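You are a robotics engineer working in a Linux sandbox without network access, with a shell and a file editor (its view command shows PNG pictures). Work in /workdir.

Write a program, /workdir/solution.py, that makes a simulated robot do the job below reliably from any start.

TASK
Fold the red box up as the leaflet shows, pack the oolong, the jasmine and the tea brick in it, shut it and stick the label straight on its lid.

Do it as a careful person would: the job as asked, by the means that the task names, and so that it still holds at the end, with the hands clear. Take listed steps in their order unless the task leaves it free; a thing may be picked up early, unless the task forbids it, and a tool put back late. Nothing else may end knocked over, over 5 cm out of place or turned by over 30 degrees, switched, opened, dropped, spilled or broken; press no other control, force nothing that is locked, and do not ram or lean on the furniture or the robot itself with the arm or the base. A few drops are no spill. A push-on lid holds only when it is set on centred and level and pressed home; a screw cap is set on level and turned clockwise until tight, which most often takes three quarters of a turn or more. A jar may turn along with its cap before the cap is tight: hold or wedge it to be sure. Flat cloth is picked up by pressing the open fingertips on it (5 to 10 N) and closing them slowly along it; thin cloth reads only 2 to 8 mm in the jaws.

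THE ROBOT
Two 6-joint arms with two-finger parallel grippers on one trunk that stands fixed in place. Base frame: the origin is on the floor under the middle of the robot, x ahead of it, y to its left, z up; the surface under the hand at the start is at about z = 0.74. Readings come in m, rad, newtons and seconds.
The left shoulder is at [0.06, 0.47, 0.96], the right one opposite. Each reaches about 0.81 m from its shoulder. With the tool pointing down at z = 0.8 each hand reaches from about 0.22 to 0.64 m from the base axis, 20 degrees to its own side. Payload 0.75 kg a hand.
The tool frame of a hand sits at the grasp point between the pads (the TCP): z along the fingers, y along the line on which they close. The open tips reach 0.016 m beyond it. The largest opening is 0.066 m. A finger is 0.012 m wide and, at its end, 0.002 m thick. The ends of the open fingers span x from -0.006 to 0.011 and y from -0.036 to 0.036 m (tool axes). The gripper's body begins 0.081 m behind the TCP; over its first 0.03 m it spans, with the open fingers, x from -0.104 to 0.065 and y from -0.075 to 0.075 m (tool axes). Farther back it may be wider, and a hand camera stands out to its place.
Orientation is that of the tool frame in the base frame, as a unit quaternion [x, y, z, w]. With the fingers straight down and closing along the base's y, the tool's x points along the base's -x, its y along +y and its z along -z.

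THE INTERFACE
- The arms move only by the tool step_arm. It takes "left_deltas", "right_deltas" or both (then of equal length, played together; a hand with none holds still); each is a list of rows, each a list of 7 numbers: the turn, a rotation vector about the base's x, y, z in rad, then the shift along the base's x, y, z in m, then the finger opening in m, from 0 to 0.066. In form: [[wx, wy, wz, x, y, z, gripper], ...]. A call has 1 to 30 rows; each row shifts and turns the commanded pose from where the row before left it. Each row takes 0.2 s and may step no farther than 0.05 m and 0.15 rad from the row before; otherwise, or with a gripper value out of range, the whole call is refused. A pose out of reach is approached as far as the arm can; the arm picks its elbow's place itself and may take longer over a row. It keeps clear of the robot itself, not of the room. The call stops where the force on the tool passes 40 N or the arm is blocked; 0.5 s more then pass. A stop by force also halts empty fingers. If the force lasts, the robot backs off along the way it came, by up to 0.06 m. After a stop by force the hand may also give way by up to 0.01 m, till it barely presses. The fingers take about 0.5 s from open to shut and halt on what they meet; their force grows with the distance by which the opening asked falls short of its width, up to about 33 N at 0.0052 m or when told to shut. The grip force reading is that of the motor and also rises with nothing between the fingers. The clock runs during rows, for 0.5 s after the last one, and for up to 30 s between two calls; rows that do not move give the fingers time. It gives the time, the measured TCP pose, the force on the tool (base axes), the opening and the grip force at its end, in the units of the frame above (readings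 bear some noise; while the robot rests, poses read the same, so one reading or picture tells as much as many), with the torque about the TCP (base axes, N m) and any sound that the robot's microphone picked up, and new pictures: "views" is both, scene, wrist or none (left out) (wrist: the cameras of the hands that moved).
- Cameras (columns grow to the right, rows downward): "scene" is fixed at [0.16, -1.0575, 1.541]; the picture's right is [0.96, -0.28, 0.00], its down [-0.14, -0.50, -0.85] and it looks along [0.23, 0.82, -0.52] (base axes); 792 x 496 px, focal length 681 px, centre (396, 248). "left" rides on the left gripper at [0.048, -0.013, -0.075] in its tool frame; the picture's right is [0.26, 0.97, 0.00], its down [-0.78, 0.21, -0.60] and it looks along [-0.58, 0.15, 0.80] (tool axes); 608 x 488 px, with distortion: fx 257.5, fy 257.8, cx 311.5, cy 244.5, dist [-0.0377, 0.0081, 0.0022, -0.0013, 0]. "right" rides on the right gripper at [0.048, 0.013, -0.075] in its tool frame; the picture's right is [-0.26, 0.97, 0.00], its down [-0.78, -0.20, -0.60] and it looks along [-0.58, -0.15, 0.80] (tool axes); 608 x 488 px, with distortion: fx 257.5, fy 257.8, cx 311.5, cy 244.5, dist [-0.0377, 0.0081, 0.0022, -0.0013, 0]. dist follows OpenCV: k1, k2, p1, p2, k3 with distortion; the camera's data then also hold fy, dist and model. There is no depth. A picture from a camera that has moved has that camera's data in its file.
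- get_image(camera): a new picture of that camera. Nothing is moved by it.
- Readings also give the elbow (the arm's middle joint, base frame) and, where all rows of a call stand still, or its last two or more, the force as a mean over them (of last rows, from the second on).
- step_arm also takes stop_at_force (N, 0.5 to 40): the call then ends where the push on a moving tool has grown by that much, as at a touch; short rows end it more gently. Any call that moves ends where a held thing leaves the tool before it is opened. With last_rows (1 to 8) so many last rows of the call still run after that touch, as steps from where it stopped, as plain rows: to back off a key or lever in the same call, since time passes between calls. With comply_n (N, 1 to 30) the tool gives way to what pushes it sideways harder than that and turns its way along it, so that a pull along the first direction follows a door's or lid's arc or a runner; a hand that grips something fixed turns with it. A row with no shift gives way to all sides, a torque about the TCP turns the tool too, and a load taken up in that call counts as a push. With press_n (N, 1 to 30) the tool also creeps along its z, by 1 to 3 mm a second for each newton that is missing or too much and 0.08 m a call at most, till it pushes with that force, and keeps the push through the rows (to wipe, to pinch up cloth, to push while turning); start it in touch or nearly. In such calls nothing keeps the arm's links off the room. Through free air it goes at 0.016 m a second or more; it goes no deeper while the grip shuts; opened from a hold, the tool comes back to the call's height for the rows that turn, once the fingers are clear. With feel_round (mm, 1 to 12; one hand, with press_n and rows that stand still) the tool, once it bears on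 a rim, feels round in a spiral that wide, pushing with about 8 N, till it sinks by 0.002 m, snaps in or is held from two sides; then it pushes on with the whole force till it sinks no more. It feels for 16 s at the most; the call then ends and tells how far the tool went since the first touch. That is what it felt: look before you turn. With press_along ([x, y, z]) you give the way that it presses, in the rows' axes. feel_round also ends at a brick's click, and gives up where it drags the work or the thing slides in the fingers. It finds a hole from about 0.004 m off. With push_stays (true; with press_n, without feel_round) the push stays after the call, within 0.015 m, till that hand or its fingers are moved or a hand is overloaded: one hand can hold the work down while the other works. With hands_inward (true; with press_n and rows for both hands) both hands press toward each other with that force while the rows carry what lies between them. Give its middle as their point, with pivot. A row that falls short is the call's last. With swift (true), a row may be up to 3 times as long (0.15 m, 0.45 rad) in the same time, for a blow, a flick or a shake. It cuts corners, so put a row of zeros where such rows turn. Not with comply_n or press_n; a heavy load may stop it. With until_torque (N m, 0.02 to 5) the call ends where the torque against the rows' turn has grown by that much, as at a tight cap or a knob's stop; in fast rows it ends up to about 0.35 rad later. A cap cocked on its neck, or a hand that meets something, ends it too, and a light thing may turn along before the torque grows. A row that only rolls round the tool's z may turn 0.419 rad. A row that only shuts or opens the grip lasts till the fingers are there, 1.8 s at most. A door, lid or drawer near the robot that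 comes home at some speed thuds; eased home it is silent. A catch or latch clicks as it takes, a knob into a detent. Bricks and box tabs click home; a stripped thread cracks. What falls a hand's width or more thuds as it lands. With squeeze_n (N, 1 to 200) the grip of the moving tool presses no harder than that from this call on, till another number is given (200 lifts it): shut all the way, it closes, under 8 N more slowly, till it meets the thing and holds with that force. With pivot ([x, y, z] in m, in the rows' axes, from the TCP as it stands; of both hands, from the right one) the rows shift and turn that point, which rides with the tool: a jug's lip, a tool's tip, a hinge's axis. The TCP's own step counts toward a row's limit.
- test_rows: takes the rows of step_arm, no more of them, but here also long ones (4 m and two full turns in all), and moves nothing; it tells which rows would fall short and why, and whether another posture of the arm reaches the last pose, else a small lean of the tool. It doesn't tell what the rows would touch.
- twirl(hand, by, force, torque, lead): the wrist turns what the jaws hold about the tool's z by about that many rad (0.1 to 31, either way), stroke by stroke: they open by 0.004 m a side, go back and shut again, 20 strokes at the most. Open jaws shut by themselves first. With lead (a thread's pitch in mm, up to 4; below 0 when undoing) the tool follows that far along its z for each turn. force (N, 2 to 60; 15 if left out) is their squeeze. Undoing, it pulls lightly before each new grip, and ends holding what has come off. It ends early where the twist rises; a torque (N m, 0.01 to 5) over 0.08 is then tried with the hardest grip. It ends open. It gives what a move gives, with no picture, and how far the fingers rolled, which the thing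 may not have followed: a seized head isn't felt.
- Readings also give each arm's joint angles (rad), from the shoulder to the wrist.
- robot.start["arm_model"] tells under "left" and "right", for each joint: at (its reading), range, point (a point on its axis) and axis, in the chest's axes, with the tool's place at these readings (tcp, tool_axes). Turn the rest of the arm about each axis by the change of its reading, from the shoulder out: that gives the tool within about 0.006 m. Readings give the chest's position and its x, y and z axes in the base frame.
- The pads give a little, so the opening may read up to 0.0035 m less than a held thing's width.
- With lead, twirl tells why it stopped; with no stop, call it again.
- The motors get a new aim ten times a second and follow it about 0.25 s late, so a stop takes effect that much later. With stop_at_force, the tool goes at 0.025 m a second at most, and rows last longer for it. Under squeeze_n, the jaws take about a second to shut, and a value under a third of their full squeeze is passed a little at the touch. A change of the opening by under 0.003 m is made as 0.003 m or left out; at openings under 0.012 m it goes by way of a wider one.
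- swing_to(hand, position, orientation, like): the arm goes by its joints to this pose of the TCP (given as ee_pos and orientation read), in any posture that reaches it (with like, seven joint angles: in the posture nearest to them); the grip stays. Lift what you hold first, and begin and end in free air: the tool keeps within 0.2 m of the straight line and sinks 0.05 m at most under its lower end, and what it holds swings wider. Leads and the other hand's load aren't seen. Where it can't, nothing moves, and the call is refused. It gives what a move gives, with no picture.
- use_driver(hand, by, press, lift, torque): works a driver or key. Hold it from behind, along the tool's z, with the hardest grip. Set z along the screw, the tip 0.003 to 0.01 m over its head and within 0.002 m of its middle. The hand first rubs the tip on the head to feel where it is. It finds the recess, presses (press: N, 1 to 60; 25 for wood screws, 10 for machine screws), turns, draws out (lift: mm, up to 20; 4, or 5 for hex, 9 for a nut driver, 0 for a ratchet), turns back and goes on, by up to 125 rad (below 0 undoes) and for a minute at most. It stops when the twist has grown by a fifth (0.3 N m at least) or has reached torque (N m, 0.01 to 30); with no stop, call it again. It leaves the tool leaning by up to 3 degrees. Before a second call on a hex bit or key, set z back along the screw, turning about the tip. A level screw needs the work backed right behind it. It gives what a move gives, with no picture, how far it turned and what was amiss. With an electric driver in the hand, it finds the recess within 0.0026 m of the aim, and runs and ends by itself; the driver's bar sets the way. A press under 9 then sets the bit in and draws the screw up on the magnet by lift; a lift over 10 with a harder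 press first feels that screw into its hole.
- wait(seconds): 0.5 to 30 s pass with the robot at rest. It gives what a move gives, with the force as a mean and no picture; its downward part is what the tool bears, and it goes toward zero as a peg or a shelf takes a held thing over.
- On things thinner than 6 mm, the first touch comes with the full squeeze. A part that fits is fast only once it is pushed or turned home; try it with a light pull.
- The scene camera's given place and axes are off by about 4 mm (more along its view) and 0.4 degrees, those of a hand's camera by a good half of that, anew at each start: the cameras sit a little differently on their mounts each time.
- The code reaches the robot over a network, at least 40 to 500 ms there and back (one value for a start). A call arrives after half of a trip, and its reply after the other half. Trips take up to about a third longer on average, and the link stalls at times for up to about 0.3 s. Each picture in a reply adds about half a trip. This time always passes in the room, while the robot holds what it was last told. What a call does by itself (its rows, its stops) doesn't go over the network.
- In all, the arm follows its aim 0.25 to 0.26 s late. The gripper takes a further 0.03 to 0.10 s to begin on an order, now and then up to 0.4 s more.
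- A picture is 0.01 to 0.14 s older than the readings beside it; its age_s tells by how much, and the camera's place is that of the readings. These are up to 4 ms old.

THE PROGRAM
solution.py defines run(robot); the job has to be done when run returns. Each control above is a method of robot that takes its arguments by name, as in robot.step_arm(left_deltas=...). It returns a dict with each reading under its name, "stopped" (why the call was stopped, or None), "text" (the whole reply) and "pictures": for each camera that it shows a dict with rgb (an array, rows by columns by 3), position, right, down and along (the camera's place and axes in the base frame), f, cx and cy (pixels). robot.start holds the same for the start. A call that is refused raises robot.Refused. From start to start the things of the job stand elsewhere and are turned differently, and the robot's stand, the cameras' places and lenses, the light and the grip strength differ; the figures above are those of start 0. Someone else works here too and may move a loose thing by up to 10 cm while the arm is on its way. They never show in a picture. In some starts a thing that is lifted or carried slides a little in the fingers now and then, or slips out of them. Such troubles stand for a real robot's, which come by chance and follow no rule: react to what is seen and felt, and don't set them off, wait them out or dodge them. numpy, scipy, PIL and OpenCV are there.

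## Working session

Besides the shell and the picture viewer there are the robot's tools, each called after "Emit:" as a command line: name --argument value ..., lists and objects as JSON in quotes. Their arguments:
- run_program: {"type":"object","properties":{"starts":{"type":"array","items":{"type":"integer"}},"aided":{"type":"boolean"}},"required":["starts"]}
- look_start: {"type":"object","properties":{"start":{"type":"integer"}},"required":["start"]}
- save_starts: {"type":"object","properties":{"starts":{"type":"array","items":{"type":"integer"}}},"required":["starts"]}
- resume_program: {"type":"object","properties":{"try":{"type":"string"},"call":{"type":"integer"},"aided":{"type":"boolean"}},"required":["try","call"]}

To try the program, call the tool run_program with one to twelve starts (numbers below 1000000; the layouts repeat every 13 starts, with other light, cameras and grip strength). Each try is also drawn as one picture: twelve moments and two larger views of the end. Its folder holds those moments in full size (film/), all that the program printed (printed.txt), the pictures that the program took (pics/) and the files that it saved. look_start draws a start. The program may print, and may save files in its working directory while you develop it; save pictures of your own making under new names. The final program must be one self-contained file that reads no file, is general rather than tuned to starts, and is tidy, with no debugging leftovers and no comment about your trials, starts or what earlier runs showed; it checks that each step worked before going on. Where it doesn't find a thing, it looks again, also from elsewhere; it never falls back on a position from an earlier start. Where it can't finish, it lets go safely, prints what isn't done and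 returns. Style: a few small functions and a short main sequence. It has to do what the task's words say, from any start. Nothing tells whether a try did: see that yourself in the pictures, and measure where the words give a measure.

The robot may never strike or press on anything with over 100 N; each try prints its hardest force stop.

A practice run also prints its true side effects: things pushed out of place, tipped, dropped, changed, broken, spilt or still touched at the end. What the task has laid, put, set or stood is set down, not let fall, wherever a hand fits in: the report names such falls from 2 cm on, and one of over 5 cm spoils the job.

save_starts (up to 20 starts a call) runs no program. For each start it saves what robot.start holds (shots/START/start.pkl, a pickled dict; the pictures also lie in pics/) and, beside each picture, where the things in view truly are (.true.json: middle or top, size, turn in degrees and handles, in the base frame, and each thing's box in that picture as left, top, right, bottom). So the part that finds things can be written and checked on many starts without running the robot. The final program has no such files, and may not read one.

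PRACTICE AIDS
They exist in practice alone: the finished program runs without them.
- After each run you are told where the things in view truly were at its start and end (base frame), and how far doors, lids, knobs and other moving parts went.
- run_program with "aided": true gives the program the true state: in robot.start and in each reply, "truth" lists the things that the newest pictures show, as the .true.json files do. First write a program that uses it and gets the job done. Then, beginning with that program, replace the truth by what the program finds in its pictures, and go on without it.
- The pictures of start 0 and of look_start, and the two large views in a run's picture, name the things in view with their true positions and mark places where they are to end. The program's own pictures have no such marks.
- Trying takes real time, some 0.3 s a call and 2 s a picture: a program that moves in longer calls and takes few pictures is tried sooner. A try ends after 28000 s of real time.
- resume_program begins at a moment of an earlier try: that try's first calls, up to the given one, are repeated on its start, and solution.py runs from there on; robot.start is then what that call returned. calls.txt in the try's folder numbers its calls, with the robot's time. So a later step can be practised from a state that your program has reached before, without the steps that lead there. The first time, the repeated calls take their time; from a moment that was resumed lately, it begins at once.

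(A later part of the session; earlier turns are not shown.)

```bash
cd /workdir; ls; wc -l *.py
```

```text
an1.py
an2.py
an3.py
an4.py
an5.py
an6.py
an7.py
base.py
cal.pkl
chk.py
core.py
dev.py
e.py
geo.py
job.py
kin.py
mk.sh
mont.py
pics
rect.py
room.py
runs
shots
solution.py
start0
sv.sh
t.py
t2.py
v
vis.py
    13 an1.py
    22 an2.py
    30 an3.py
    23 an4.py
    15 an5.py
    41 an6.py
    19 an7.py
    36 base.py
    32 chk.py
   253 core.py
    67 dev.py
     4 e.py
    53 geo.py
   171 job.py
    23 kin.py
    14 mont.py
    33 rect.py
    86 room.py
   764 solution.py
     3 t.py
     2 t2.py
   129 vis.py
  1833 total
```

```bash
cd /workdir; cat core.py
```

```text
import numpy as np, time, pickle, cv2
from scipy.spatial.transform import Rotation as Rot
from scipy.sparse.csgraph import dijkstra
np.set_printoptions(precision=1,suppress=True,linewidth=200)
TABLE=0.74
OPEN=0.066
UP=np.array([0,0,1.])
def rx(a): c,s=np.cos(a),np.sin(a); return np.array([[1,0,0],[0,c,-s],[0,s,c]])
def ry(a): c,s=np.cos(a),np.sin(a); return np.array([[c,0,s],[0,1,0],[-s,0,c]])
def rz(a): c,s=np.cos(a),np.sin(a); return np.array([[c,-s,0],[s,c,0],[0,0,1]])
def expm(w): return cv2.Rodrigues(np.asarray(w,float))[0]
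def logm(R): return Rot.from_matrix(R).as_rotvec()
def wrap(a): return (a+np.pi)%(2*np.pi)-np.pi
def unit(v): v=np.asarray(v,float); return v/np.linalg.norm(v)
def frame(z,x):
    z=unit(z); x=np.array(x,float); x=unit(x-z*(x@z))
    return np.c_[x,np.cross(z,x),z]
def framey(z,y):
    z=unit(z); y=np.array(y,float); y=unit(y-z*(y@z))
    return np.c_[np.cross(y,z),y,z]
class Failed(Exception): pass
# ---------------------------------------------------------------- arms
L1,L2,L3,BEND=np.hypot(0.06,0.3),0.3,0.1997,np.arctan2(0.06,0.3)
TOOL=np.array([[0,0,1.],[0,1,0],[-1,0,0]])
TIP=np.array([0.0035,0,0.016])
LO=np.array([-3.03,-1.8,0.3,-3.03,-1.8,-3.03]); HI=np.array([3.03,1.19,3.08,3.03,2.17,3.03])
def fk(side,q):
    R=rz(-side*q[0])@ry(q[1]); p=np.array([0.06,0.47*side,0.96])+R@np.array([0.06,0,0.3])
    R=R@ry(q[2]-np.pi/2); p=p+R[:,0]*L2
    R=R@rx(-side*q[3])@ry(q[4])@rx(-side*q[5]); p=p+R[:,0]*L3
    return p,R@TOOL
def ik(side,p,R,near):
    w=p-R[:,2]*L3-np.array([0.06,0.47*side,0.96])
    r=np.hypot(w[0],w[1]); c=(r*r+w[2]**2-L1*L1-L2*L2)/(2*L1*L2)
    if c>1: return None
    e=np.arccos(c)
    q0=-side*np.arctan2(w[1],w[0]); q1=np.arctan2(r,w[2])-np.arctan2(L2*np.sin(e),L1+L2*c)-BEND; q2=e+BEND
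    M=(rz(-side*q0)@ry(q1+q2-np.pi/2)).T@R@TOOL.T
    b=np.arccos(np.clip(M[0,0],-1,1)); a=-side*np.arctan2(M[1,0],-M[2,0]); g=-side*np.arctan2(M[0,1],M[0,2])
    sols=[q for q in (np.array([q0,q1,q2,a,b,g]),np.array([q0,q1,q2,wrap(a+np.pi),-b,wrap(g+np.pi)])) if (q>LO).all() and (q<HI).all()]
    return min(sols,key=lambda q:np.abs(q-near).sum()) if sols else None
def levers(side,q):
    """How the fingertips move with each joint, 6 by 3."""
    def tip(q): p,R=fk(side,q); return p+R@TIP
    p=tip(q)
    return np.array([(tip(q+d*1e-4)-p)/1e-4 for d in np.eye(6)])
def _slab(*rows): return np.array([(x,y,z) for z,x0,x1,y0,y1 in rows for x in (x0,x1) for y in (y0,y1)])/1000
FINGER=[_slab((17,-2,9.5,-1,4),(-9,-11,14.5,1,15)),_slab((-9,-11,14.5,1,15),(-45,-20,21,3,34),(-66,-20,21,3,36))]
SAG=np.array([0,0.035,0.04,0.06,0.012,0])
STIFF=np.array([43,265,227,10.4,37.1,10.4])
class Arm:
    def __init__(s,rig,name,side):
        s.rig,s.name,s.side=rig,name,side
        s.block=slice(0,15) if side>0 else slice(15,30)
        s.read(rig.robot.start)
        s.cmd=fk(side,s.q+SAG*levers(side,s.q)[:,2])
        s.dead=np.array([3,17,6.5,4,4,4])*1e-3; s.bias=np.zeros(6); s.way=np.zeros(6)
        s.aim=s.q.copy(); s.lead=s.q.copy(); s.grip=OPEN; s.push=np.zeros(3); s.load=0.
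    def read(s,r):
        s.q=np.delete(r[s.name+'_joint angles'],2); s.width=r[s.name+'_gripper_width']; s.force=np.array(r[s.name+'_wrist_force']); s.torque=np.array(r.get(s.name+'_ft_torque',[0,0,0]))
    def tool(s,q,x=None):
        c=(s.rig.x if x is None else x)[s.block]; p,R=fk(s.side,q+c[:6])
        return p+c[6:9],R
    def tip(s,q=None):
        p,R=s.tool(s.q if q is None else q)
        return p+R@TIP,R
    def solve(s,p,R,near=None):
        c=s.rig.x[s.block]; q=ik(s.side,p-R@TIP-c[6:9],R,s.aim if near is None else near)
        return None if q is None else q-c[:6]
    def plan(s,poses,step,turn,joint):
        """Joint aims and openings, one a row, through the given fingertip poses."""
        out=[]; q=s.aim; g0=s.grip; F0=s.push
        for pose in poses:
            p,R=pose[:2]; g=pose[2] if len(pose)>2 and pose[2] is not None else g0; F=np.array(pose[3],float) if len(pose)>3 else np.zeros(3); p0,R0=s.tip(q); w=logm(R@R0.T)
            end=s.solve(p,R,pose[4] if len(pose)>4 else q)
            if end is None: raise Failed(f'the {s.name} hand cannot reach {np.round(p*1000)}')
            if joint:
                n=int(np.ceil(max(np.abs(end-q)[:3].sum()*0.5/step,np.abs(end-q)[3:].max()/0.15,1)))
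                fine=[s.tip(q+(end-q)*f) for f in np.linspace(0,1,n+1)]
                n=int(np.ceil(n*max(1,max(np.linalg.norm(logm(a[1]@b[1].T)) for a,b in zip(fine,fine[1:]))/turn)))
                qs=[q+(end-q)*(k+1)/n for k in range(n)]
            else:
                n=int(np.ceil(max(np.linalg.norm(p-p0)/step,np.linalg.norm(w)/turn,np.linalg.norm(F-F0)/3,1e-3))); qs=[]
                for k in range(n):
                    f=(k+1)/n; q=s.solve(p0+(p-p0)*f,expm(w*f)@R0,q)
                    if q is None: raise Failed(f'the {s.name} hand cannot get to {np.round(p*1000)}')
                    qs.append(q)
            out+=[(a,g0+(g-g0)*(k+1)/n,F0+(F-F0)*(k+1)/n) for k,a in enumerate(qs)]; q=qs[-1]; g0=g; F0=F
        return out
    def follow(s,q,poses):
        """The joint angles along the poses from q on, or None where the wrist cannot follow them."""
        qs=[q]
        for a,b in zip(poses,poses[1:]):
            w=logm(b[1]@a[1].T); n=int(np.linalg.norm(w)/.12)+1
            for f in np.arange(1,n+1)/n:
                qs.append(s.solve(a[0]+f*(b[0]-a[0]),expm(f*w)@a[1],qs[-1]))
                if qs[-1] is None or np.abs(qs[-1]-qs[-2]).max()>1: return None
        qs=np.array(qs)
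        return qs if (qs>LO).all() and (qs<HI).all() else None
    def postures(s,poses):
        q=s.solve(*poses[0][:2])
        return [] if q is None else [qs for qs in (s.follow(q,poses),s.follow(flipped(q),poses)) if qs is not None]
    def posture(s,poses):
        """Joint angles for the first pose from which the wrist can follow the rest without turning over."""
        options=s.postures(poses)
        if not options: raise Failed(f'the {s.name} hand cannot make the move from {np.round(poses[0][0]*1000)}')
        return min(options,key=lambda qs:np.abs(qs[0]-s.aim).sum()+3*(qs[0,4]<0)+20*max(0,np.abs(qs[:,[3,5]]).max()-2.75))[0]
    def swing(s,q):
        """By the joints to q, which also gives the arm a known command again."""
        J=levers(s.side,q); s.way=np.sign(q-s.q); p,R=fk(s.side,q+SAG*J[:,2]+s.bias+s.dead*s.way)
        r=s.rig.robot.swing_to(hand=s.name,position=p.tolist(),orientation=Rot.from_matrix(R).as_quat().tolist(),like=np.insert(q,2,0).tolist())
        s.read(r); s.cmd,s.aim,s.lead,s.push=(p,R),q.copy(),q.copy(),np.zeros(3)
        if r['stopped']: s.resync(); raise Failed(f'the {s.name} hand met something on its way')
        if getattr(s.rig,'loud',0): print('    swing',np.degrees(q),np.degrees(s.q))
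    def row(s,q,g,F):
        """One row of step_arm, led by the joints' friction and sag."""
        J=levers(s.side,q); lead=q+J@F/STIFF
        s.way=np.clip(s.way+(lead-s.lead)/0.0015,-1,1); s.aim,s.lead,s.grip,s.push=q,lead,g,F
        p,R=fk(s.side,lead+SAG*J[:,2]+s.bias+s.dead*s.way)
        w,d=logm(R@s.cmd[1].T),p-s.cmd[0]
        w*=min(1,0.149/max(np.linalg.norm(w),1e-9)); d*=min(1,0.049/max(np.linalg.norm(d),1e-9))
        s.cmd=(s.cmd[0]+d,expm(w)@s.cmd[1])
        return [*w,*d,float(np.clip(g,0,OPEN))]
    def resync(s):
        s.cmd=fk(s.side,s.q+SAG*levers(s.side,s.q)[:,2]); s.aim=s.q.copy(); s.lead=s.q.copy(); s.push=np.zeros(3); s.way[:]=0
    def learn(s):
        e=s.aim-s.q
        if np.abs(e[[3,5]]).max()>0.025 and abs(s.q[4])<0.45: e[[3,5]]=0
        e=np.clip(e,-0.015,0.015)*(np.abs(s.way)>0.99)
        s.bias+=0.6*e; s.dead=np.clip(s.dead+0.2*e*s.way,0.001,0.025)
    def at(s,u,v,w): return s.rig.at(-s.side*u,v,w)
    def dir(s,u,v,w): return s.rig.box()[0]@unit([-s.side*u,v,w])
    def pose(s,point,back,camera,grip=None,push=(0,0,0)):
        return s.at(*point),frame(-s.dir(*back),s.dir(*camera)),grip,s.dir(*push)*np.linalg.norm(push) if any(push) else np.zeros(3)
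    def error(s): return s.tip()[0]-s.tip(s.aim)[0]
class Rig:
    def __init__(s,robot):
        s.robot=robot; s.reply=robot.start
        arm=[0.02,0.01,0.012,0.045,0.025,0.04]+[0.004]*3+[0.0025]*3+[0.003]*3
        s.x=np.zeros(39); s.P=np.diag(np.array(arm*2+[0.006]*3+[0.006]*3+[0.02,0.02,0.1])**2)
        s.left,s.right=Arm(s,'left',1),Arm(s,'right',-1); s.arms=(s.left,s.right)
        s.ang={}; s.fixed={}
    def other(s,a): return s.left if a is s.right else s.right
    def call(s,**k):
        s.reply=r=s.robot.step_arm(views='none',**k)
        for a in s.arms: a.read(r)
        if r['stopped']:
            print('STOPPED',r['stopped'])
            for a in s.arms:
                if a.name+'_deltas' in k: a.resync()
        for a in s.arms:
            if abs(a.q[3]-a.aim[3])>2.4: print('FLIPPED',a.name); a.aim,a.lead=flipped(a.aim),flipped(a.lead)
        if getattr(s,'loud',0): print('   ',s.robot.n,*[f"{a.name[0]} F{a.force@s.box()[0]} T{np.array(r[a.name+'_ft_torque'])@s.box()[0]*100} w{a.width*1000:.1f} g{r[a.name+'_finger_force']} p{s.local(a.tip()[0])} e{a.error()@s.box()[0]*1000} r{np.degrees(logm(a.tip()[1]@a.tip(a.aim)[1].T))@s.box()[0]}" for a in s.arms if a.name+'_deltas' in k])
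        if 'click' in r['text']: s.clicks=getattr(s,'clicks',0)+1
        if 'sound' in r['text'] or 'heard' in r['text']: print('SOUND',[l for l in r['text'].split('\n') if 'sound' in l or 'heard' in l])
        return r
    def move(s,paths,step=0.025,turn=0.11,joint=False,free=True,hold=0,**opts):
        plans={a:a.plan(p if isinstance(p,list) else [p],step,turn,joint) for a,p in paths.items()}
        n=max(map(len,plans.values()))+hold
        for k in range(0,n,30):
            if s.call(**{a.name+'_deltas':[a.row(*p[min(i,len(p)-1)]) for i in range(k,min(n,k+30))] for a,p in plans.items()},**opts)['stopped']: return False
        if free:
            for a in plans: a.learn()
        return True
    def settle(s,a,tol=0.0012,tries=3):
        for _ in range(tries):
            if np.linalg.norm(a.error())<tol: break
            e=a.aim-a.q; a.way=np.where(np.abs(e)>0.0015,np.sign(e),a.way*0.5)
            s.call(**{a.name+'_deltas':[a.row(a.aim,a.grip,a.push)]}); a.learn()
    # ------------------------------------------------------------ seeing
    def box(s,x=None):
        b=(s.x if x is None else x)[36:]
        return rz(b[2]),np.array([b[0],b[1],TABLE+CARD/2])
    def at(s,u,v,w=0.):
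        R,t=s.box()
        return t+R@np.array([u,v,w])/1000-UP*CARD/2
    def local(s,p):
        R,t=s.box()
        return (p-t+UP*CARD/2)@R*1000
    def camera(s,view,x):
        if view.arm is None: return view.p0+x[30:33],expm(x[33:36])@view.R0
        a=view.arm; c=x[a.block]; p0,R0=fk(a.side,view.q); p,R=a.tool(view.q,x)
        return p+R@((view.p0-p0)@R0+c[9:12]),R@expm(c[12:15])@R0.T@view.R0
    def look(s,arm=None,pic=None):
        name=arm.name if arm else 'scene'
        if pic is None:
            r=s.robot.get_image(camera=name); pic=r['pictures'][name]; s.truth=r.get('truth')
        v=View(pic); v.arm=arm; v.q=arm.q.copy() if arm else None; v.p0,v.R0=v.p,v.R
        v.p,v.R=s.camera(v,s.x)
        if arm:
            p,R=arm.tool(v.q)
            for k in (1,-1):
                for part in FINGER:
                    hull=cv2.convexHull(v.project(p+((part+[0,arm.width/2,0])*[1,k,1])@R.T).astype(np.int32))
                    cv2.fillConvexPoly(v.hidden,hull,1)
        v.classify()
        return v
    def match(s,views,box,ang):
        """How much of the red in the views a box in this place and fold accounts for."""
        poses=panel_poses(ang); R,t=s.box(np.r_[s.x[:36],box])
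        return np.mean([(v.kind*cover(v,v.R.T@R,(t-v.p)@v.R,poses)).sum()/max((v.kind>0).sum(),200) for v in views])
    def search(s,views,box,free,reach):
        names=list(free); x=np.r_[box,[s.ang.get(n,0.) for n in names]]; x0=x.copy(); spread=np.array([free[n] for n in names],float)
        def score(x): return s.match(views,x[:3],{**s.ang,**dict(zip(names,x[3:]))})-0.002*np.sum(((x-x0)[3:]/spread)**2)
        step=np.r_[reach,reach,reach/0.12,spread]; best=score(x)
        while step[0]>0.0008:
            start=x
            for d in np.diag(step):
                for y in (x+d,x-d):
                    c=score(y)
                    if c>best: x,best=y,c; break
            if x is start: step/=2
            elif (c:=score(2*x-start))>best: x,best=2*x-start,c
        return best,x[:3],dict(zip(names,x[3:]))
    def jacobian(s,fun):
        y=fun(s.x)
        return y,np.stack([(fun(s.x+d*1e-5)-y)/1e-5 for d in np.eye(len(s.x))],1)
    def update(s,H,S,dy,C):
        K=s.P@H.T@np.linalg.inv(S); s.x=s.x+K@dy; s.P=s.P-K@(S-C)@K.T
    def loosen(s,shift,turn):
        s.P[36:,36:]+=np.diag([shift,shift,turn])**2
    def track(s,view,free={},commit=True):
        view.p,view.R=s.camera(view,s.x); Rb,tb=s.box()
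        A0,o0=view.R.T@Rb,(tb-view.p)@view.R
        def rel(x):
            (p,R),(Rb,tb)=s.camera(view,x),s.box(x); D=R.T@Rb@A0.T
            return np.r_[logm(D),(tb-p)@R-D@o0]
        _,H=s.jacobian(rel)
        S=H@s.P@H.T+np.diag([0.005]*3+[0.0008]*3 if view.arm else [0.0003]*3+[0.0003]*3)**2
        f=fit_box(view,A0,o0,S,s.ang,free)
        if f and commit and f['n']>=30:
            s.update(H,S,f['x'][:6],f['cov'][:6,:6]); s.ang=f['ang']; view.p,view.R=s.camera(view,s.x)
        return f
    def fit_fingers(s,view):
        a=view.arm; f=np.linspace(.15,.85,8)[:,None]; P=[]; side=[]
        for k in (1,-1):
            A,B=np.array([8.4,32.4*k,16]),np.array([-1,32.4*k,16]); O=A+[0,2.9*k,0]
            for p,q in ((O+[5.1,10.7*k,-25],O),(A,B),(B,B+[-9.2,2.6*k,-25])): P.append(p+f*(q-p)); side.append(k)
        P=np.array(P)/1000
        def pixels(x):
            p,R=a.tool(view.q,x); c,Rc=s.camera(view,x)
            return view.pix((p+P@R.T-c)@Rc)
        px=pixels(s.x); t=px[:,-1]-px[:,0]; t*=(np.array(side)/np.linalg.norm(t,axis=1))[:,None]
        N=np.repeat(np.c_[-t[:,1],t[:,0]],len(f),0); px=px.reshape(-1,2)
        y,H=s.jacobian(lambda x:(pixels(x).reshape(-1,2)*N).sum(1)); S0=H@s.P@H.T; r=np.zeros(len(y))
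        for reach in (22,12,6,3):
            d=np.arange(-reach,reach+.1,.5); L=px[:,None]+N[:,None]*(r[:,None]+d)[...,None]
            b0,b1=sample(view.bright,L-N[:,None]),sample(view.bright,L+N[:,None]); sc=(b1-b0)*(b0<90)
            z=r+d[sc.argmax(1)]
            for c in (reach,reach/2,reach/4):
                noise=np.diag(np.where(sc.max(1)>12,1.+(c/3)**2,1e6)*(1+((z-r)/c)**2)**2); r=S0@np.linalg.solve(S0+noise,z)
        K=s.P@H.T@np.linalg.inv(S0+noise); s.x=s.x+K@z; s.P=s.P-K@H@s.P
        return int((np.abs(z-r)<1).sum())
```

```bash
cd /workdir; cat geo.py job.py
```

```text
W3=np.array([0,0,1.])
def cs(deg): return np.cos(np.radians(deg)),np.sin(np.radians(deg))
def crease_pose(a,heel,out,cam,skew,angle,width,lift=0.,grip=None,push=0.):
    """One fingertip at heel, the other one width away on a panel that has risen by angle."""
    out,cam=np.array(out,float),np.array(cam,float); c,s=cs(angle); ck,sk=cs(skew)
    span=out*c+W3*s; normal=W3*c-out*s
    point=np.array([*heel,2.6+lift])+span*width/2+normal*4.7*abs(sk)
    return a.pose(point,normal*ck+cam*sk,cam,width/1000 if grip is None else grip,(0,0,-push))
def astride(a,panel,ang,point,slant,cam,grip,away=0.,push=(0,0,0)):
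    """The fingers on either face of a panel, the tips at point, the hand lying in its plane."""
    R,t=panel_poses(ang)[panel]; c,s=cs(slant); back=R@[c,s,0]
    return a.pose(R@[*point,0]+t*1000+W3*1.3+back*away,back,cam*(R@[-s,c,0]),grip,push)
def ear_pose(a,v,wall,ear,grip,away=0.,push=(0,0,0),slant=28,point=(112,78)):
    name,panel=('back','bearR') if v>0 else ('front','fearR')
    return astride(a,panel,{name:wall,panel:ear},(point[0],v*point[1]),v*slant,-v,grip,away,push)
def att(az,tilt,roll):
    """A hand's back and camera directions: it leans by tilt toward az; at roll 0 the camera is on its low side."""
    M=rz(np.radians(az))@ry(np.radians(tilt))@rz(np.radians(roll))
    return M[:,2],M[:,0]
def hold_pose(a,u,v,lean,lift=0.,push=0.):
    return a.pose((u,v,5+lift),*att(*lean),.004,(0,0,-push))
def ear_point(v,ear,clear=5.5,r=33,z=18):
    c,s=cs(ear)
    return (90+r*c+clear*s,v*(54-r*s+clear*c),z)
def mix(a,b,f): return np.add(a,np.subtract(b,a)*np.clip(f,0,1))
def ear_poses(a,v,angles,P):
    out=[]
    for t in angles:
        c,s=cs(t)
        out.append(a.pose(ear_point(v,t,z=P[0]),*att(*mix(P[1:4],P[4:7],t/146)),0.,(-s,-v*c,0)))
    return out
def side_pose(a,u,z,tilt,width,tip=0):
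    """Across the side wall, leaning outward by tilt; u and z place the outer fingertip if tip is 1."""
    c,s=cs(tilt); d=-tip*width/2
    return a.pose((u+c*d,-22,z-s*d),(s,-.1,c),(.1*s,1,.1*c),width/1000)
def side_grip(a,outer,top,inner,width=0,r=28):
    R,t=panel_poses({'outerR':outer,'topR':top,'innerR':inner})['innerR']; u,_,z=R[:,0]*(151+r)+t*1000
    return side_pose(a,u,z+1.3,90-outer-top-inner,width)
CATCH=((208,6,46),(193,6,42),(186,13,36),(176,21,28),(164,27,18),(155,29,12))
RAISE=((0,0,84),(30,3,55),(60,5,30),(88,5,13))
EAR_LEAN={1:(20,-5,37,124,-8,42,82),-1:(22,10,35,60,10,40,78)}
def lid_pose(a,grip,away=0.,push=0.,slant=62,cam=1,z=88):
    c,s=cs(slant)
    return a.pose((68+s*away,52,z+c*away),(s,0,c),(c*cam,0,-s*cam),grip,(0,0,-push))
def bar_pose(a,u,z,lean,push=(0,0,0)):
    c,s=cs(lean)
    return a.pose((u,14,z),(s,-.05,c),(c,0,-s),.004,push)
BAR=((175,72,45),(140,76,50),(105,80,58),(80,76,64),(70,68,66),(70,62,66))
def poke_pose(a,u,z,push=0.):
    """Closed fingertips inside the box, reaching across to the far side wall."""
    c,s=cs(31)
    return a.pose((-u,-10,z),(s,-.11,c),(0,1,0),0.,(-push,0,0))
POKE=((50,70),(50,50),(52,38),(58,27),(66,20))
def rest_pose(a): return a.pose((205,-60,160),*att(-20,4,-10),OPEN)
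def rest(g,*arms):
    for a in arms: travel(g,a,rest_pose(a))
def backed(pose,d): return (pose[0]-pose[1][:,2]*d,*pose[1:3])
def raised(pose,d): return (pose[0]+UP*d,*pose[1:3])
def opened(pose,grip): return (*pose[:2],grip)
def own(a,name): return name+a.name[0].upper()
def report(g,tag,fs,free):
    t=true_box(g.truth); A=true_angles(g.truth)
    print('  ',tag,[f and (f['n'],round(f['rms'],1)) for f in fs],*[f"{k}={g.ang.get(k,0):.0f}/{A.get(k,np.nan):.0f}" for k in free],'' if t is None else (g.x[36:]-t)*1000)
def see(g,*arms,**free):
    fs=[]
    for a in arms:
        v=g.look(a); f=g.track(v,free); fs.append(f)
        if f: cv2.imwrite(f'o{g.robot.n:03d}.png',overlay(v,f['A'],f['o'],f['ang']))
    if any(not f or f['n']<40 or f['rms']>1.25 for f in fs): report(g,'see',fs,free)
def locate(g,*arms,**free):
    views=[]; T=[]
    for a in arms: views.append(g.look(a)); T+=g.truth or []
    g.truth=T
    score,box,ang=g.search(views,g.x[36:],free,.016)
    g.x[36:]=box; g.ang.update(ang); g.loosen(.004,.03); fs=[]
    for v in views:
        f=g.track(v,{n:4 for n in free}); fs.append(f)
        if f: cv2.imwrite(f'o{g.robot.n:03d}{v.arm.name[0] if v.arm else "s"}.png',overlay(v,f['A'],f['o'],f['ang']))
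    report(g,f'locate {score:.2f}',fs,free)
def lever_up(g,arms,name,edge,span,out,cam,skew,angle):
    """Pin the card with one finger and roll the panel up by its edge with the other."""
    heel=np.array(edge)-np.array(out[:2])*span; roll={a:-3.5 for a in arms}
    def pose(turn,width,**k): return {a:crease_pose(a,heel,out,cam,skew,roll[a]+turn,width,**k) for a in arms}
    def path(way,**k): return g.move({a:[w[a] for w in way] for a in arms},**k)
    wide=span+4; tight=(span-8)/1000
    for a in arms: travel(g,a,pose(0,wide,lift=60)[a],[pose(k,wide)[a] for k in (0,angle)])
    locate(g,*arms)
    g.move(pose(0,wide,lift=22),step=.015); see(g,*arms)
    g.move(pose(0,wide,lift=8),step=.004)
    for a in arms: g.settle(a)
    g.move(pose(0,wide,lift=1,push=11),free=False)
    for _ in range(9):
        outer=[a for a in arms if a.torque@np.cross(UP,a.dir(*out))<.25]
        if not outer: break
        for a in outer: roll[a]+=.6
        g.move(pose(0,wide,lift=1,push=11),free=False)
    path([pose(k,span,lift=1,push=11,grip=tight) for k in (0,0,0,0,0,.5,1,2,4)],free=False,squeeze_n=6); w=np.array([a.width for a in arms])*1000
    path([pose(angle,span-3,lift=1,push=11,grip=tight)],free=False,turn=.06,squeeze_n=7,hold=3); g.robot.wait(seconds=6)
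    print('  width',span,list(roll.values()),w,np.array([a.width for a in arms])*1000)
    path([pose(angle*.6,span-2,lift=1,push=8,grip=tight)],free=False,turn=.1)
    path([pose(angle*.6,wide,lift=k) for k in (2,6,30)],free=False,step=.012,squeeze_n=200)
    g.move(pose(0,wide,lift=60),step=.02,turn=.14)
    for a in arms: g.ang[own(a,name)]=20
    locate(g,*arms,**{own(a,name):10 for a in arms})
def hold(g,a,u,v,lean):
    travel(g,a,hold_pose(a,u,v,lean,90),[hold_pose(a,u,v,lean)]); see(g,a)
    g.move({a:hold_pose(a,u,v,lean,8)},step=.015); g.move({a:hold_pose(a,u,v,lean,0,11)},free=False)
def let_go(g,a):
    p,R=a.tip(a.aim); g.move({a:[(p+UP*.002,R),(p+UP*.09,R)]},free=False,step=.02); rest(g,a)
def sweep(g,a,poses,limit,force=0.):
    """Push along the poses with as much force as it takes to keep up with them."""
    for p,R,grip,n in poses:
        if not g.move({a:(p,R,grip,n*force)},free=False,step=.012): raise Failed(f'the {a.name} hand was stopped')
        J=levers(a.side,a.q)@n; lag=-a.error()@n
        force=float(np.clip(force+lag/(J@(J/STIFF)),0,limit)); print(f'   lag {lag*1000:.1f} f {force:.1f}',end='')
    print()
    return force
def wall_names(a,v): return ('back',own(a,'bear')) if v>0 else ('front',own(a,'fear'))
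def low_pose(a,v,wall,grip,away=0.): return ear_pose(a,v,wall,46-wall/12,grip,away,slant=15 if v>0 else 6,point=(113,80))
OVER=((56,22),(75,13),(90,5),(105,-5),(120,-14),(135,-21),(149,-27))
def high_pose(a,v,wall,grip,away=0.,push=0.): return ear_pose(a,v,wall,np.interp(wall,*zip(*OVER)),grip,away,(0,0,-push),34 if v>0 else 27,(116,84))
def crease_ear(g,a,v): lever_up(g,[a],'bear' if v>0 else 'fear',(138.5,71*v),56,(1,0,0),(0,-1,0),22 if v>0 else 12,42)
def lift_wall(g,a,v):
    name,ear=wall_names(a,v); top=64 if v>0 else 54
    travel(g,a,low_pose(a,v,0,.044,50),[low_pose(a,v,w,0) for w in (0,30,top)]); see(g,a,**{ear:4})
    g.move({a:low_pose(a,v,0,.044,20)},step=.012); see(g,a,**{ear:4})
    g.move({a:low_pose(a,v,0,.044,2)},step=.008)
    g.move({a:low_pose(a,v,0,0)},free=False,hold=2,squeeze_n=200); print('  width',a.width)
    g.move({a:[low_pose(a,v,w,0) for w in np.linspace(0,top,5)]},free=False,turn=.08); g.robot.wait(seconds=6); truth(g,'lifted',g.other(a))
    g.move({a:low_pose(a,v,top*.62,0)},free=False,turn=.08)
    g.move({a:low_pose(a,v,top*.62,.04)},free=False,hold=1); g.move({a:low_pose(a,v,top*.62,.04,55)},step=.015)
    g.ang[name]=top*.55; g.ang[ear]=24; locate(g,a,**{name:8,ear:5})
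def turn_wall(g,a,v):
    name,ear=wall_names(a,v); b=g.other(a)
    travel(g,a,high_pose(a,v,56,.056,55),[high_pose(a,v,w,0) for w,_ in OVER]); see(g,a,**{name:4,ear:4})
    g.move({a:high_pose(a,v,50,.056,20)},step=.012); see(g,a,**{name:4,ear:4})
    g.move({a:high_pose(a,v,50,.056)},step=.008); g.move({a:high_pose(a,v,56,0)},free=False,hold=2,squeeze_n=200); print('  width',a.width)
    g.ang[name]=56; let_go(g,b)
    g.move({a:[high_pose(a,v,w,0,push=4) for w,_ in OVER[1:]]},free=False,turn=.09); g.robot.wait(seconds=12); truth(g,'over',b)
    g.move({a:[high_pose(a,v,w,0) for w,_ in OVER[:1:-1]]},free=False,turn=.12)
    g.move({a:high_pose(a,v,90,.05)},free=False,hold=1); g.move({a:high_pose(a,v,90,.05,60)},step=.015)
    g.ang[name]=85; g.ang[ear]=0; rest(g,a); locate(g,*g.arms,**{name:8,ear:6})
def finger(a,xy,z,push=(0,0,0)):
    return np.array([*xy[:2],TABLE+z]),frame([.05,-.12*a.side,-1],[-.5,a.side,0]),.004,np.array(push,float)
def drag(g,points,goal):
    """Press a fingertip of each hand on the card and move it to goal."""
    b0=g.x[36:].copy(); pivot=np.array([0,.04,0]); d=np.array(goal)-b0
    def spot(p,f):
        c0,c1=(np.r_[b[:2],0]+rz(b[2])@pivot for b in (b0,goal))
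        return c0+f*(c1-c0)+rz(b0[2]+f*d[2])@(np.r_[p,0]/1000-pivot)
    press=dict(free=False,press_n=3,press_along=[0,0,-1])
    for a,p in points.items(): travel(g,a,finger(a,spot(p,0),.05))
    g.move({a:finger(a,spot(p,0),.011) for a,p in points.items()},step=.015)
    g.move({a:finger(a,spot(p,0),.007) for a,p in points.items()},hold=3,**press)
    n=int(max(np.linalg.norm(spot(p,1)-spot(p,0)) for p in points.values())/.012)+1
    def pull(p,f): return 2*unit(spot(p,f)-spot(p,f-.02))
    g.move({a:[finger(a,spot(p,f),.007,pull(p,f)) for f in np.arange(1,n+1)/n] for a,p in points.items()},step=.02,**press)
    print('  lag',*[a.error()*1000 for a in points])
    g.move({a:finger(a,a.tip()[0],.06) for a in points},free=False,step=.012)
    for a in points: a.swing(a.solve(*finger(a,a.tip()[0],.1)[:2]))
    g.x[36:]=goal; rest(g,*g.arms); locate(g,*g.arms)
def grasp_pose(a,xy,z,yaw,lean,grip):
    home=unit([.06-xy[0],.47*a.side-xy[1],0]); c,s=cs(lean)
    return np.array([*xy[:2],TABLE+z]),framey(-UP*c-home*s,[-np.sin(yaw),np.cos(yaw),0]),grip
def park(g,a,name,to):
    x=g.things[name]; h=SIZE[name][2]; others=np.vstack([p for n,p in g.fixed.items() if n!=name])
    yaw=max(np.radians(range(0,360,30)),key=lambda y:merit(a,[grasp_pose(a,p,h-.022,y,0,OPEN) for p in (x,to)],others))
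    travel(g,a,grasp_pose(a,x,h+.04,yaw,0,OPEN)); g.move({a:grasp_pose(a,x,h-.022,yaw,0,OPEN)},step=.012)
    g.move({a:grasp_pose(a,x,h-.022,yaw,0,0)},free=False,hold=3,squeeze_n=20); print('  width',a.width)
    g.move({a:[grasp_pose(a,x,h-.012,yaw,0,0),grasp_pose(a,to,h-.012,yaw,0,0),grasp_pose(a,to,h-.023,yaw,0,0)]},free=False,step=.012)
    g.move({a:grasp_pose(a,to,h-.023,yaw,0,OPEN)},free=False,hold=2,squeeze_n=200); g.move({a:grasp_pose(a,to,h+.04,yaw,0,OPEN)}); put_down(g,name,to,0)
def fold_ear(g,a,v):
    name=wall_names(a,v)[1]; P=EAR_LEAN[v]; wall=wall_names(a,v)[0]
    first=ear_poses(a,v,[-32],P)[0]; arc=ear_poses(a,v,(0,25,50,75,95,115,132,146,146),P)
    travel(g,a,backed(first,.06),[first,*arc]); see(g,a,**{name:5,wall:3})
    g.move({a:first[:3]},step=.012)
    sweep(g,a,arc,6); g.robot.wait(seconds=8); truth(g,name,a)
    way=[p[:3] for p in ear_poses(a,v,(130,110,90,70,55),P)]
    g.move({a:way+[backed(way[-1],.07)]},free=False,step=.012); g.ang[name]=82; truth(g,name,a)
def raise_side(g,a):
    names=[own(a,n) for n in ('outer','top','inner')]
    catch=[side_pose(a,u,z,6,w,1) for u,z,w in CATCH]; up=[side_grip(a,*k) for k in RAISE]
    travel(g,a,raised(catch[0],.05),catch+up); see(g,a,**{names[2]:4})
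    g.move({a:raised(catch[0],.006)},step=.012); g.settle(a)
    g.move({a:catch},step=.005,free=False); truth(g,'caught',a)
    g.move({a:up[0]},free=False,hold=2,squeeze_n=200); print('  width',a.width)
    g.move({a:up[1:]},free=False,step=.01); g.robot.wait(seconds=6); truth(g,'raised',a)
    back=side_grip(a,58,3,24); g.move({a:[side_grip(a,72,4,18),back]},free=False,step=.012)
    g.move({a:opened(back,.05)},free=False,hold=1); g.move({a:raised(opened(back,.05),.045)})
    g.ang.update(zip(names,(50,3,25))); truth(g,'let',a)
def bar_side(g,a):
    way=[bar_pose(a,*k) for k in BAR]
    travel(g,a,raised(way[0],.05),way); g.move({a:way[0]})
    g.move({a:way[1:]},free=False,step=.008)
    g.move({a:bar_pose(a,72,54,66,(-1.5,0,-5))},free=False,step=.004); truth(g,'bar',a)
    g.ang.update(zip([own(a,n) for n in ('outer','top','inner')],(90,14,92)))
def latch_side(g,a):
    b=g.other(a); way=[poke_pose(b,*k) for k in POKE]
    travel(g,b,raised(way[0],.03),way); g.move({b:way},free=False,step=.007); g.clicks=0
    g.move({a:bar_pose(a,71,52,66,(-1.5,0,-6))},free=False,hold=1)
    g.move({b:[poke_pose(b,74,16),poke_pose(b,80,15,1)],a:bar_pose(a,68,52,66,(-2,0,-6))},free=False,step=.003,hold=1); truth(g,'in',b)
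    for down,side in ((6,2.5),(6,4),(9,4),(3,4),(7,5),(11,5)):
        g.move({a:bar_pose(a,67,52,66,(.5-side,0,-down)),b:poke_pose(b,85,15,side)},free=False,step=.003,hold=1); truth(g,'press',b)
        if g.clicks: break
    g.move({b:poke_pose(b,74,16),a:bar_pose(a,67,52,66,(0,0,-6))},free=False)
    g.move({b:[way[-1],way[1],raised(way[0],.04)]},free=False,step=.015); g.move({a:[bar_pose(a,67,62,66),bar_pose(a,110,90,60)]},free=False)
    g.ang.update(zip([own(a,n) for n in ('outer','top','inner')],(89.5,93,86)))
def fold_side(g,a):
    b=g.other(a); hold_lid(g,b); raise_side(g,a); bar_side(g,a); release_lid(g,b); latch_side(g,a)
def stroke_pose(a,v,slant,z,grip,push=0.):
    c,s=cs(slant)
    return a.pose((90.5,v,z),(.03,-s,c),(0,c,s),grip,(0,0,-push))
def stroke(g,a,v,slant,z,to,push):
    """Draw a folded ear down between the pads, which pulls its wall upright."""
    g.move({a:stroke_pose(a,v,slant,z,.03)},step=.012); g.settle(a)
    g.move({a:stroke_pose(a,v,slant,z,.014)},free=False,hold=1); g.move({a:stroke_pose(a,v,slant,z,0)},free=False,hold=9,squeeze_n=4); print('  width',a.width)
    g.move({a:[stroke_pose(a,v,slant,to+2,0,5),stroke_pose(a,v,slant,to,0,push)]},free=False,step=.004); truth(g,'stroked',a)
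def unstroke(g,a,v,slant,z):
    g.move({a:stroke_pose(a,v,slant,z,.03)},free=False,hold=2,squeeze_n=200)
def hold_lid(g,a):
    travel(g,a,lid_pose(a,.05,75),[lid_pose(a,0)]); g.move({a:lid_pose(a,.05)},step=.015); g.settle(a)
    g.move({a:lid_pose(a,0)},free=False,hold=2,squeeze_n=200); print('  width',a.width); g.move({a:lid_pose(a,0,push=4)},free=False)
def release_lid(g,a):
    g.move({a:[lid_pose(a,0),lid_pose(a,.05),lid_pose(a,.05)]},free=False); g.move({a:lid_pose(a,.05,80)},step=.015)
```

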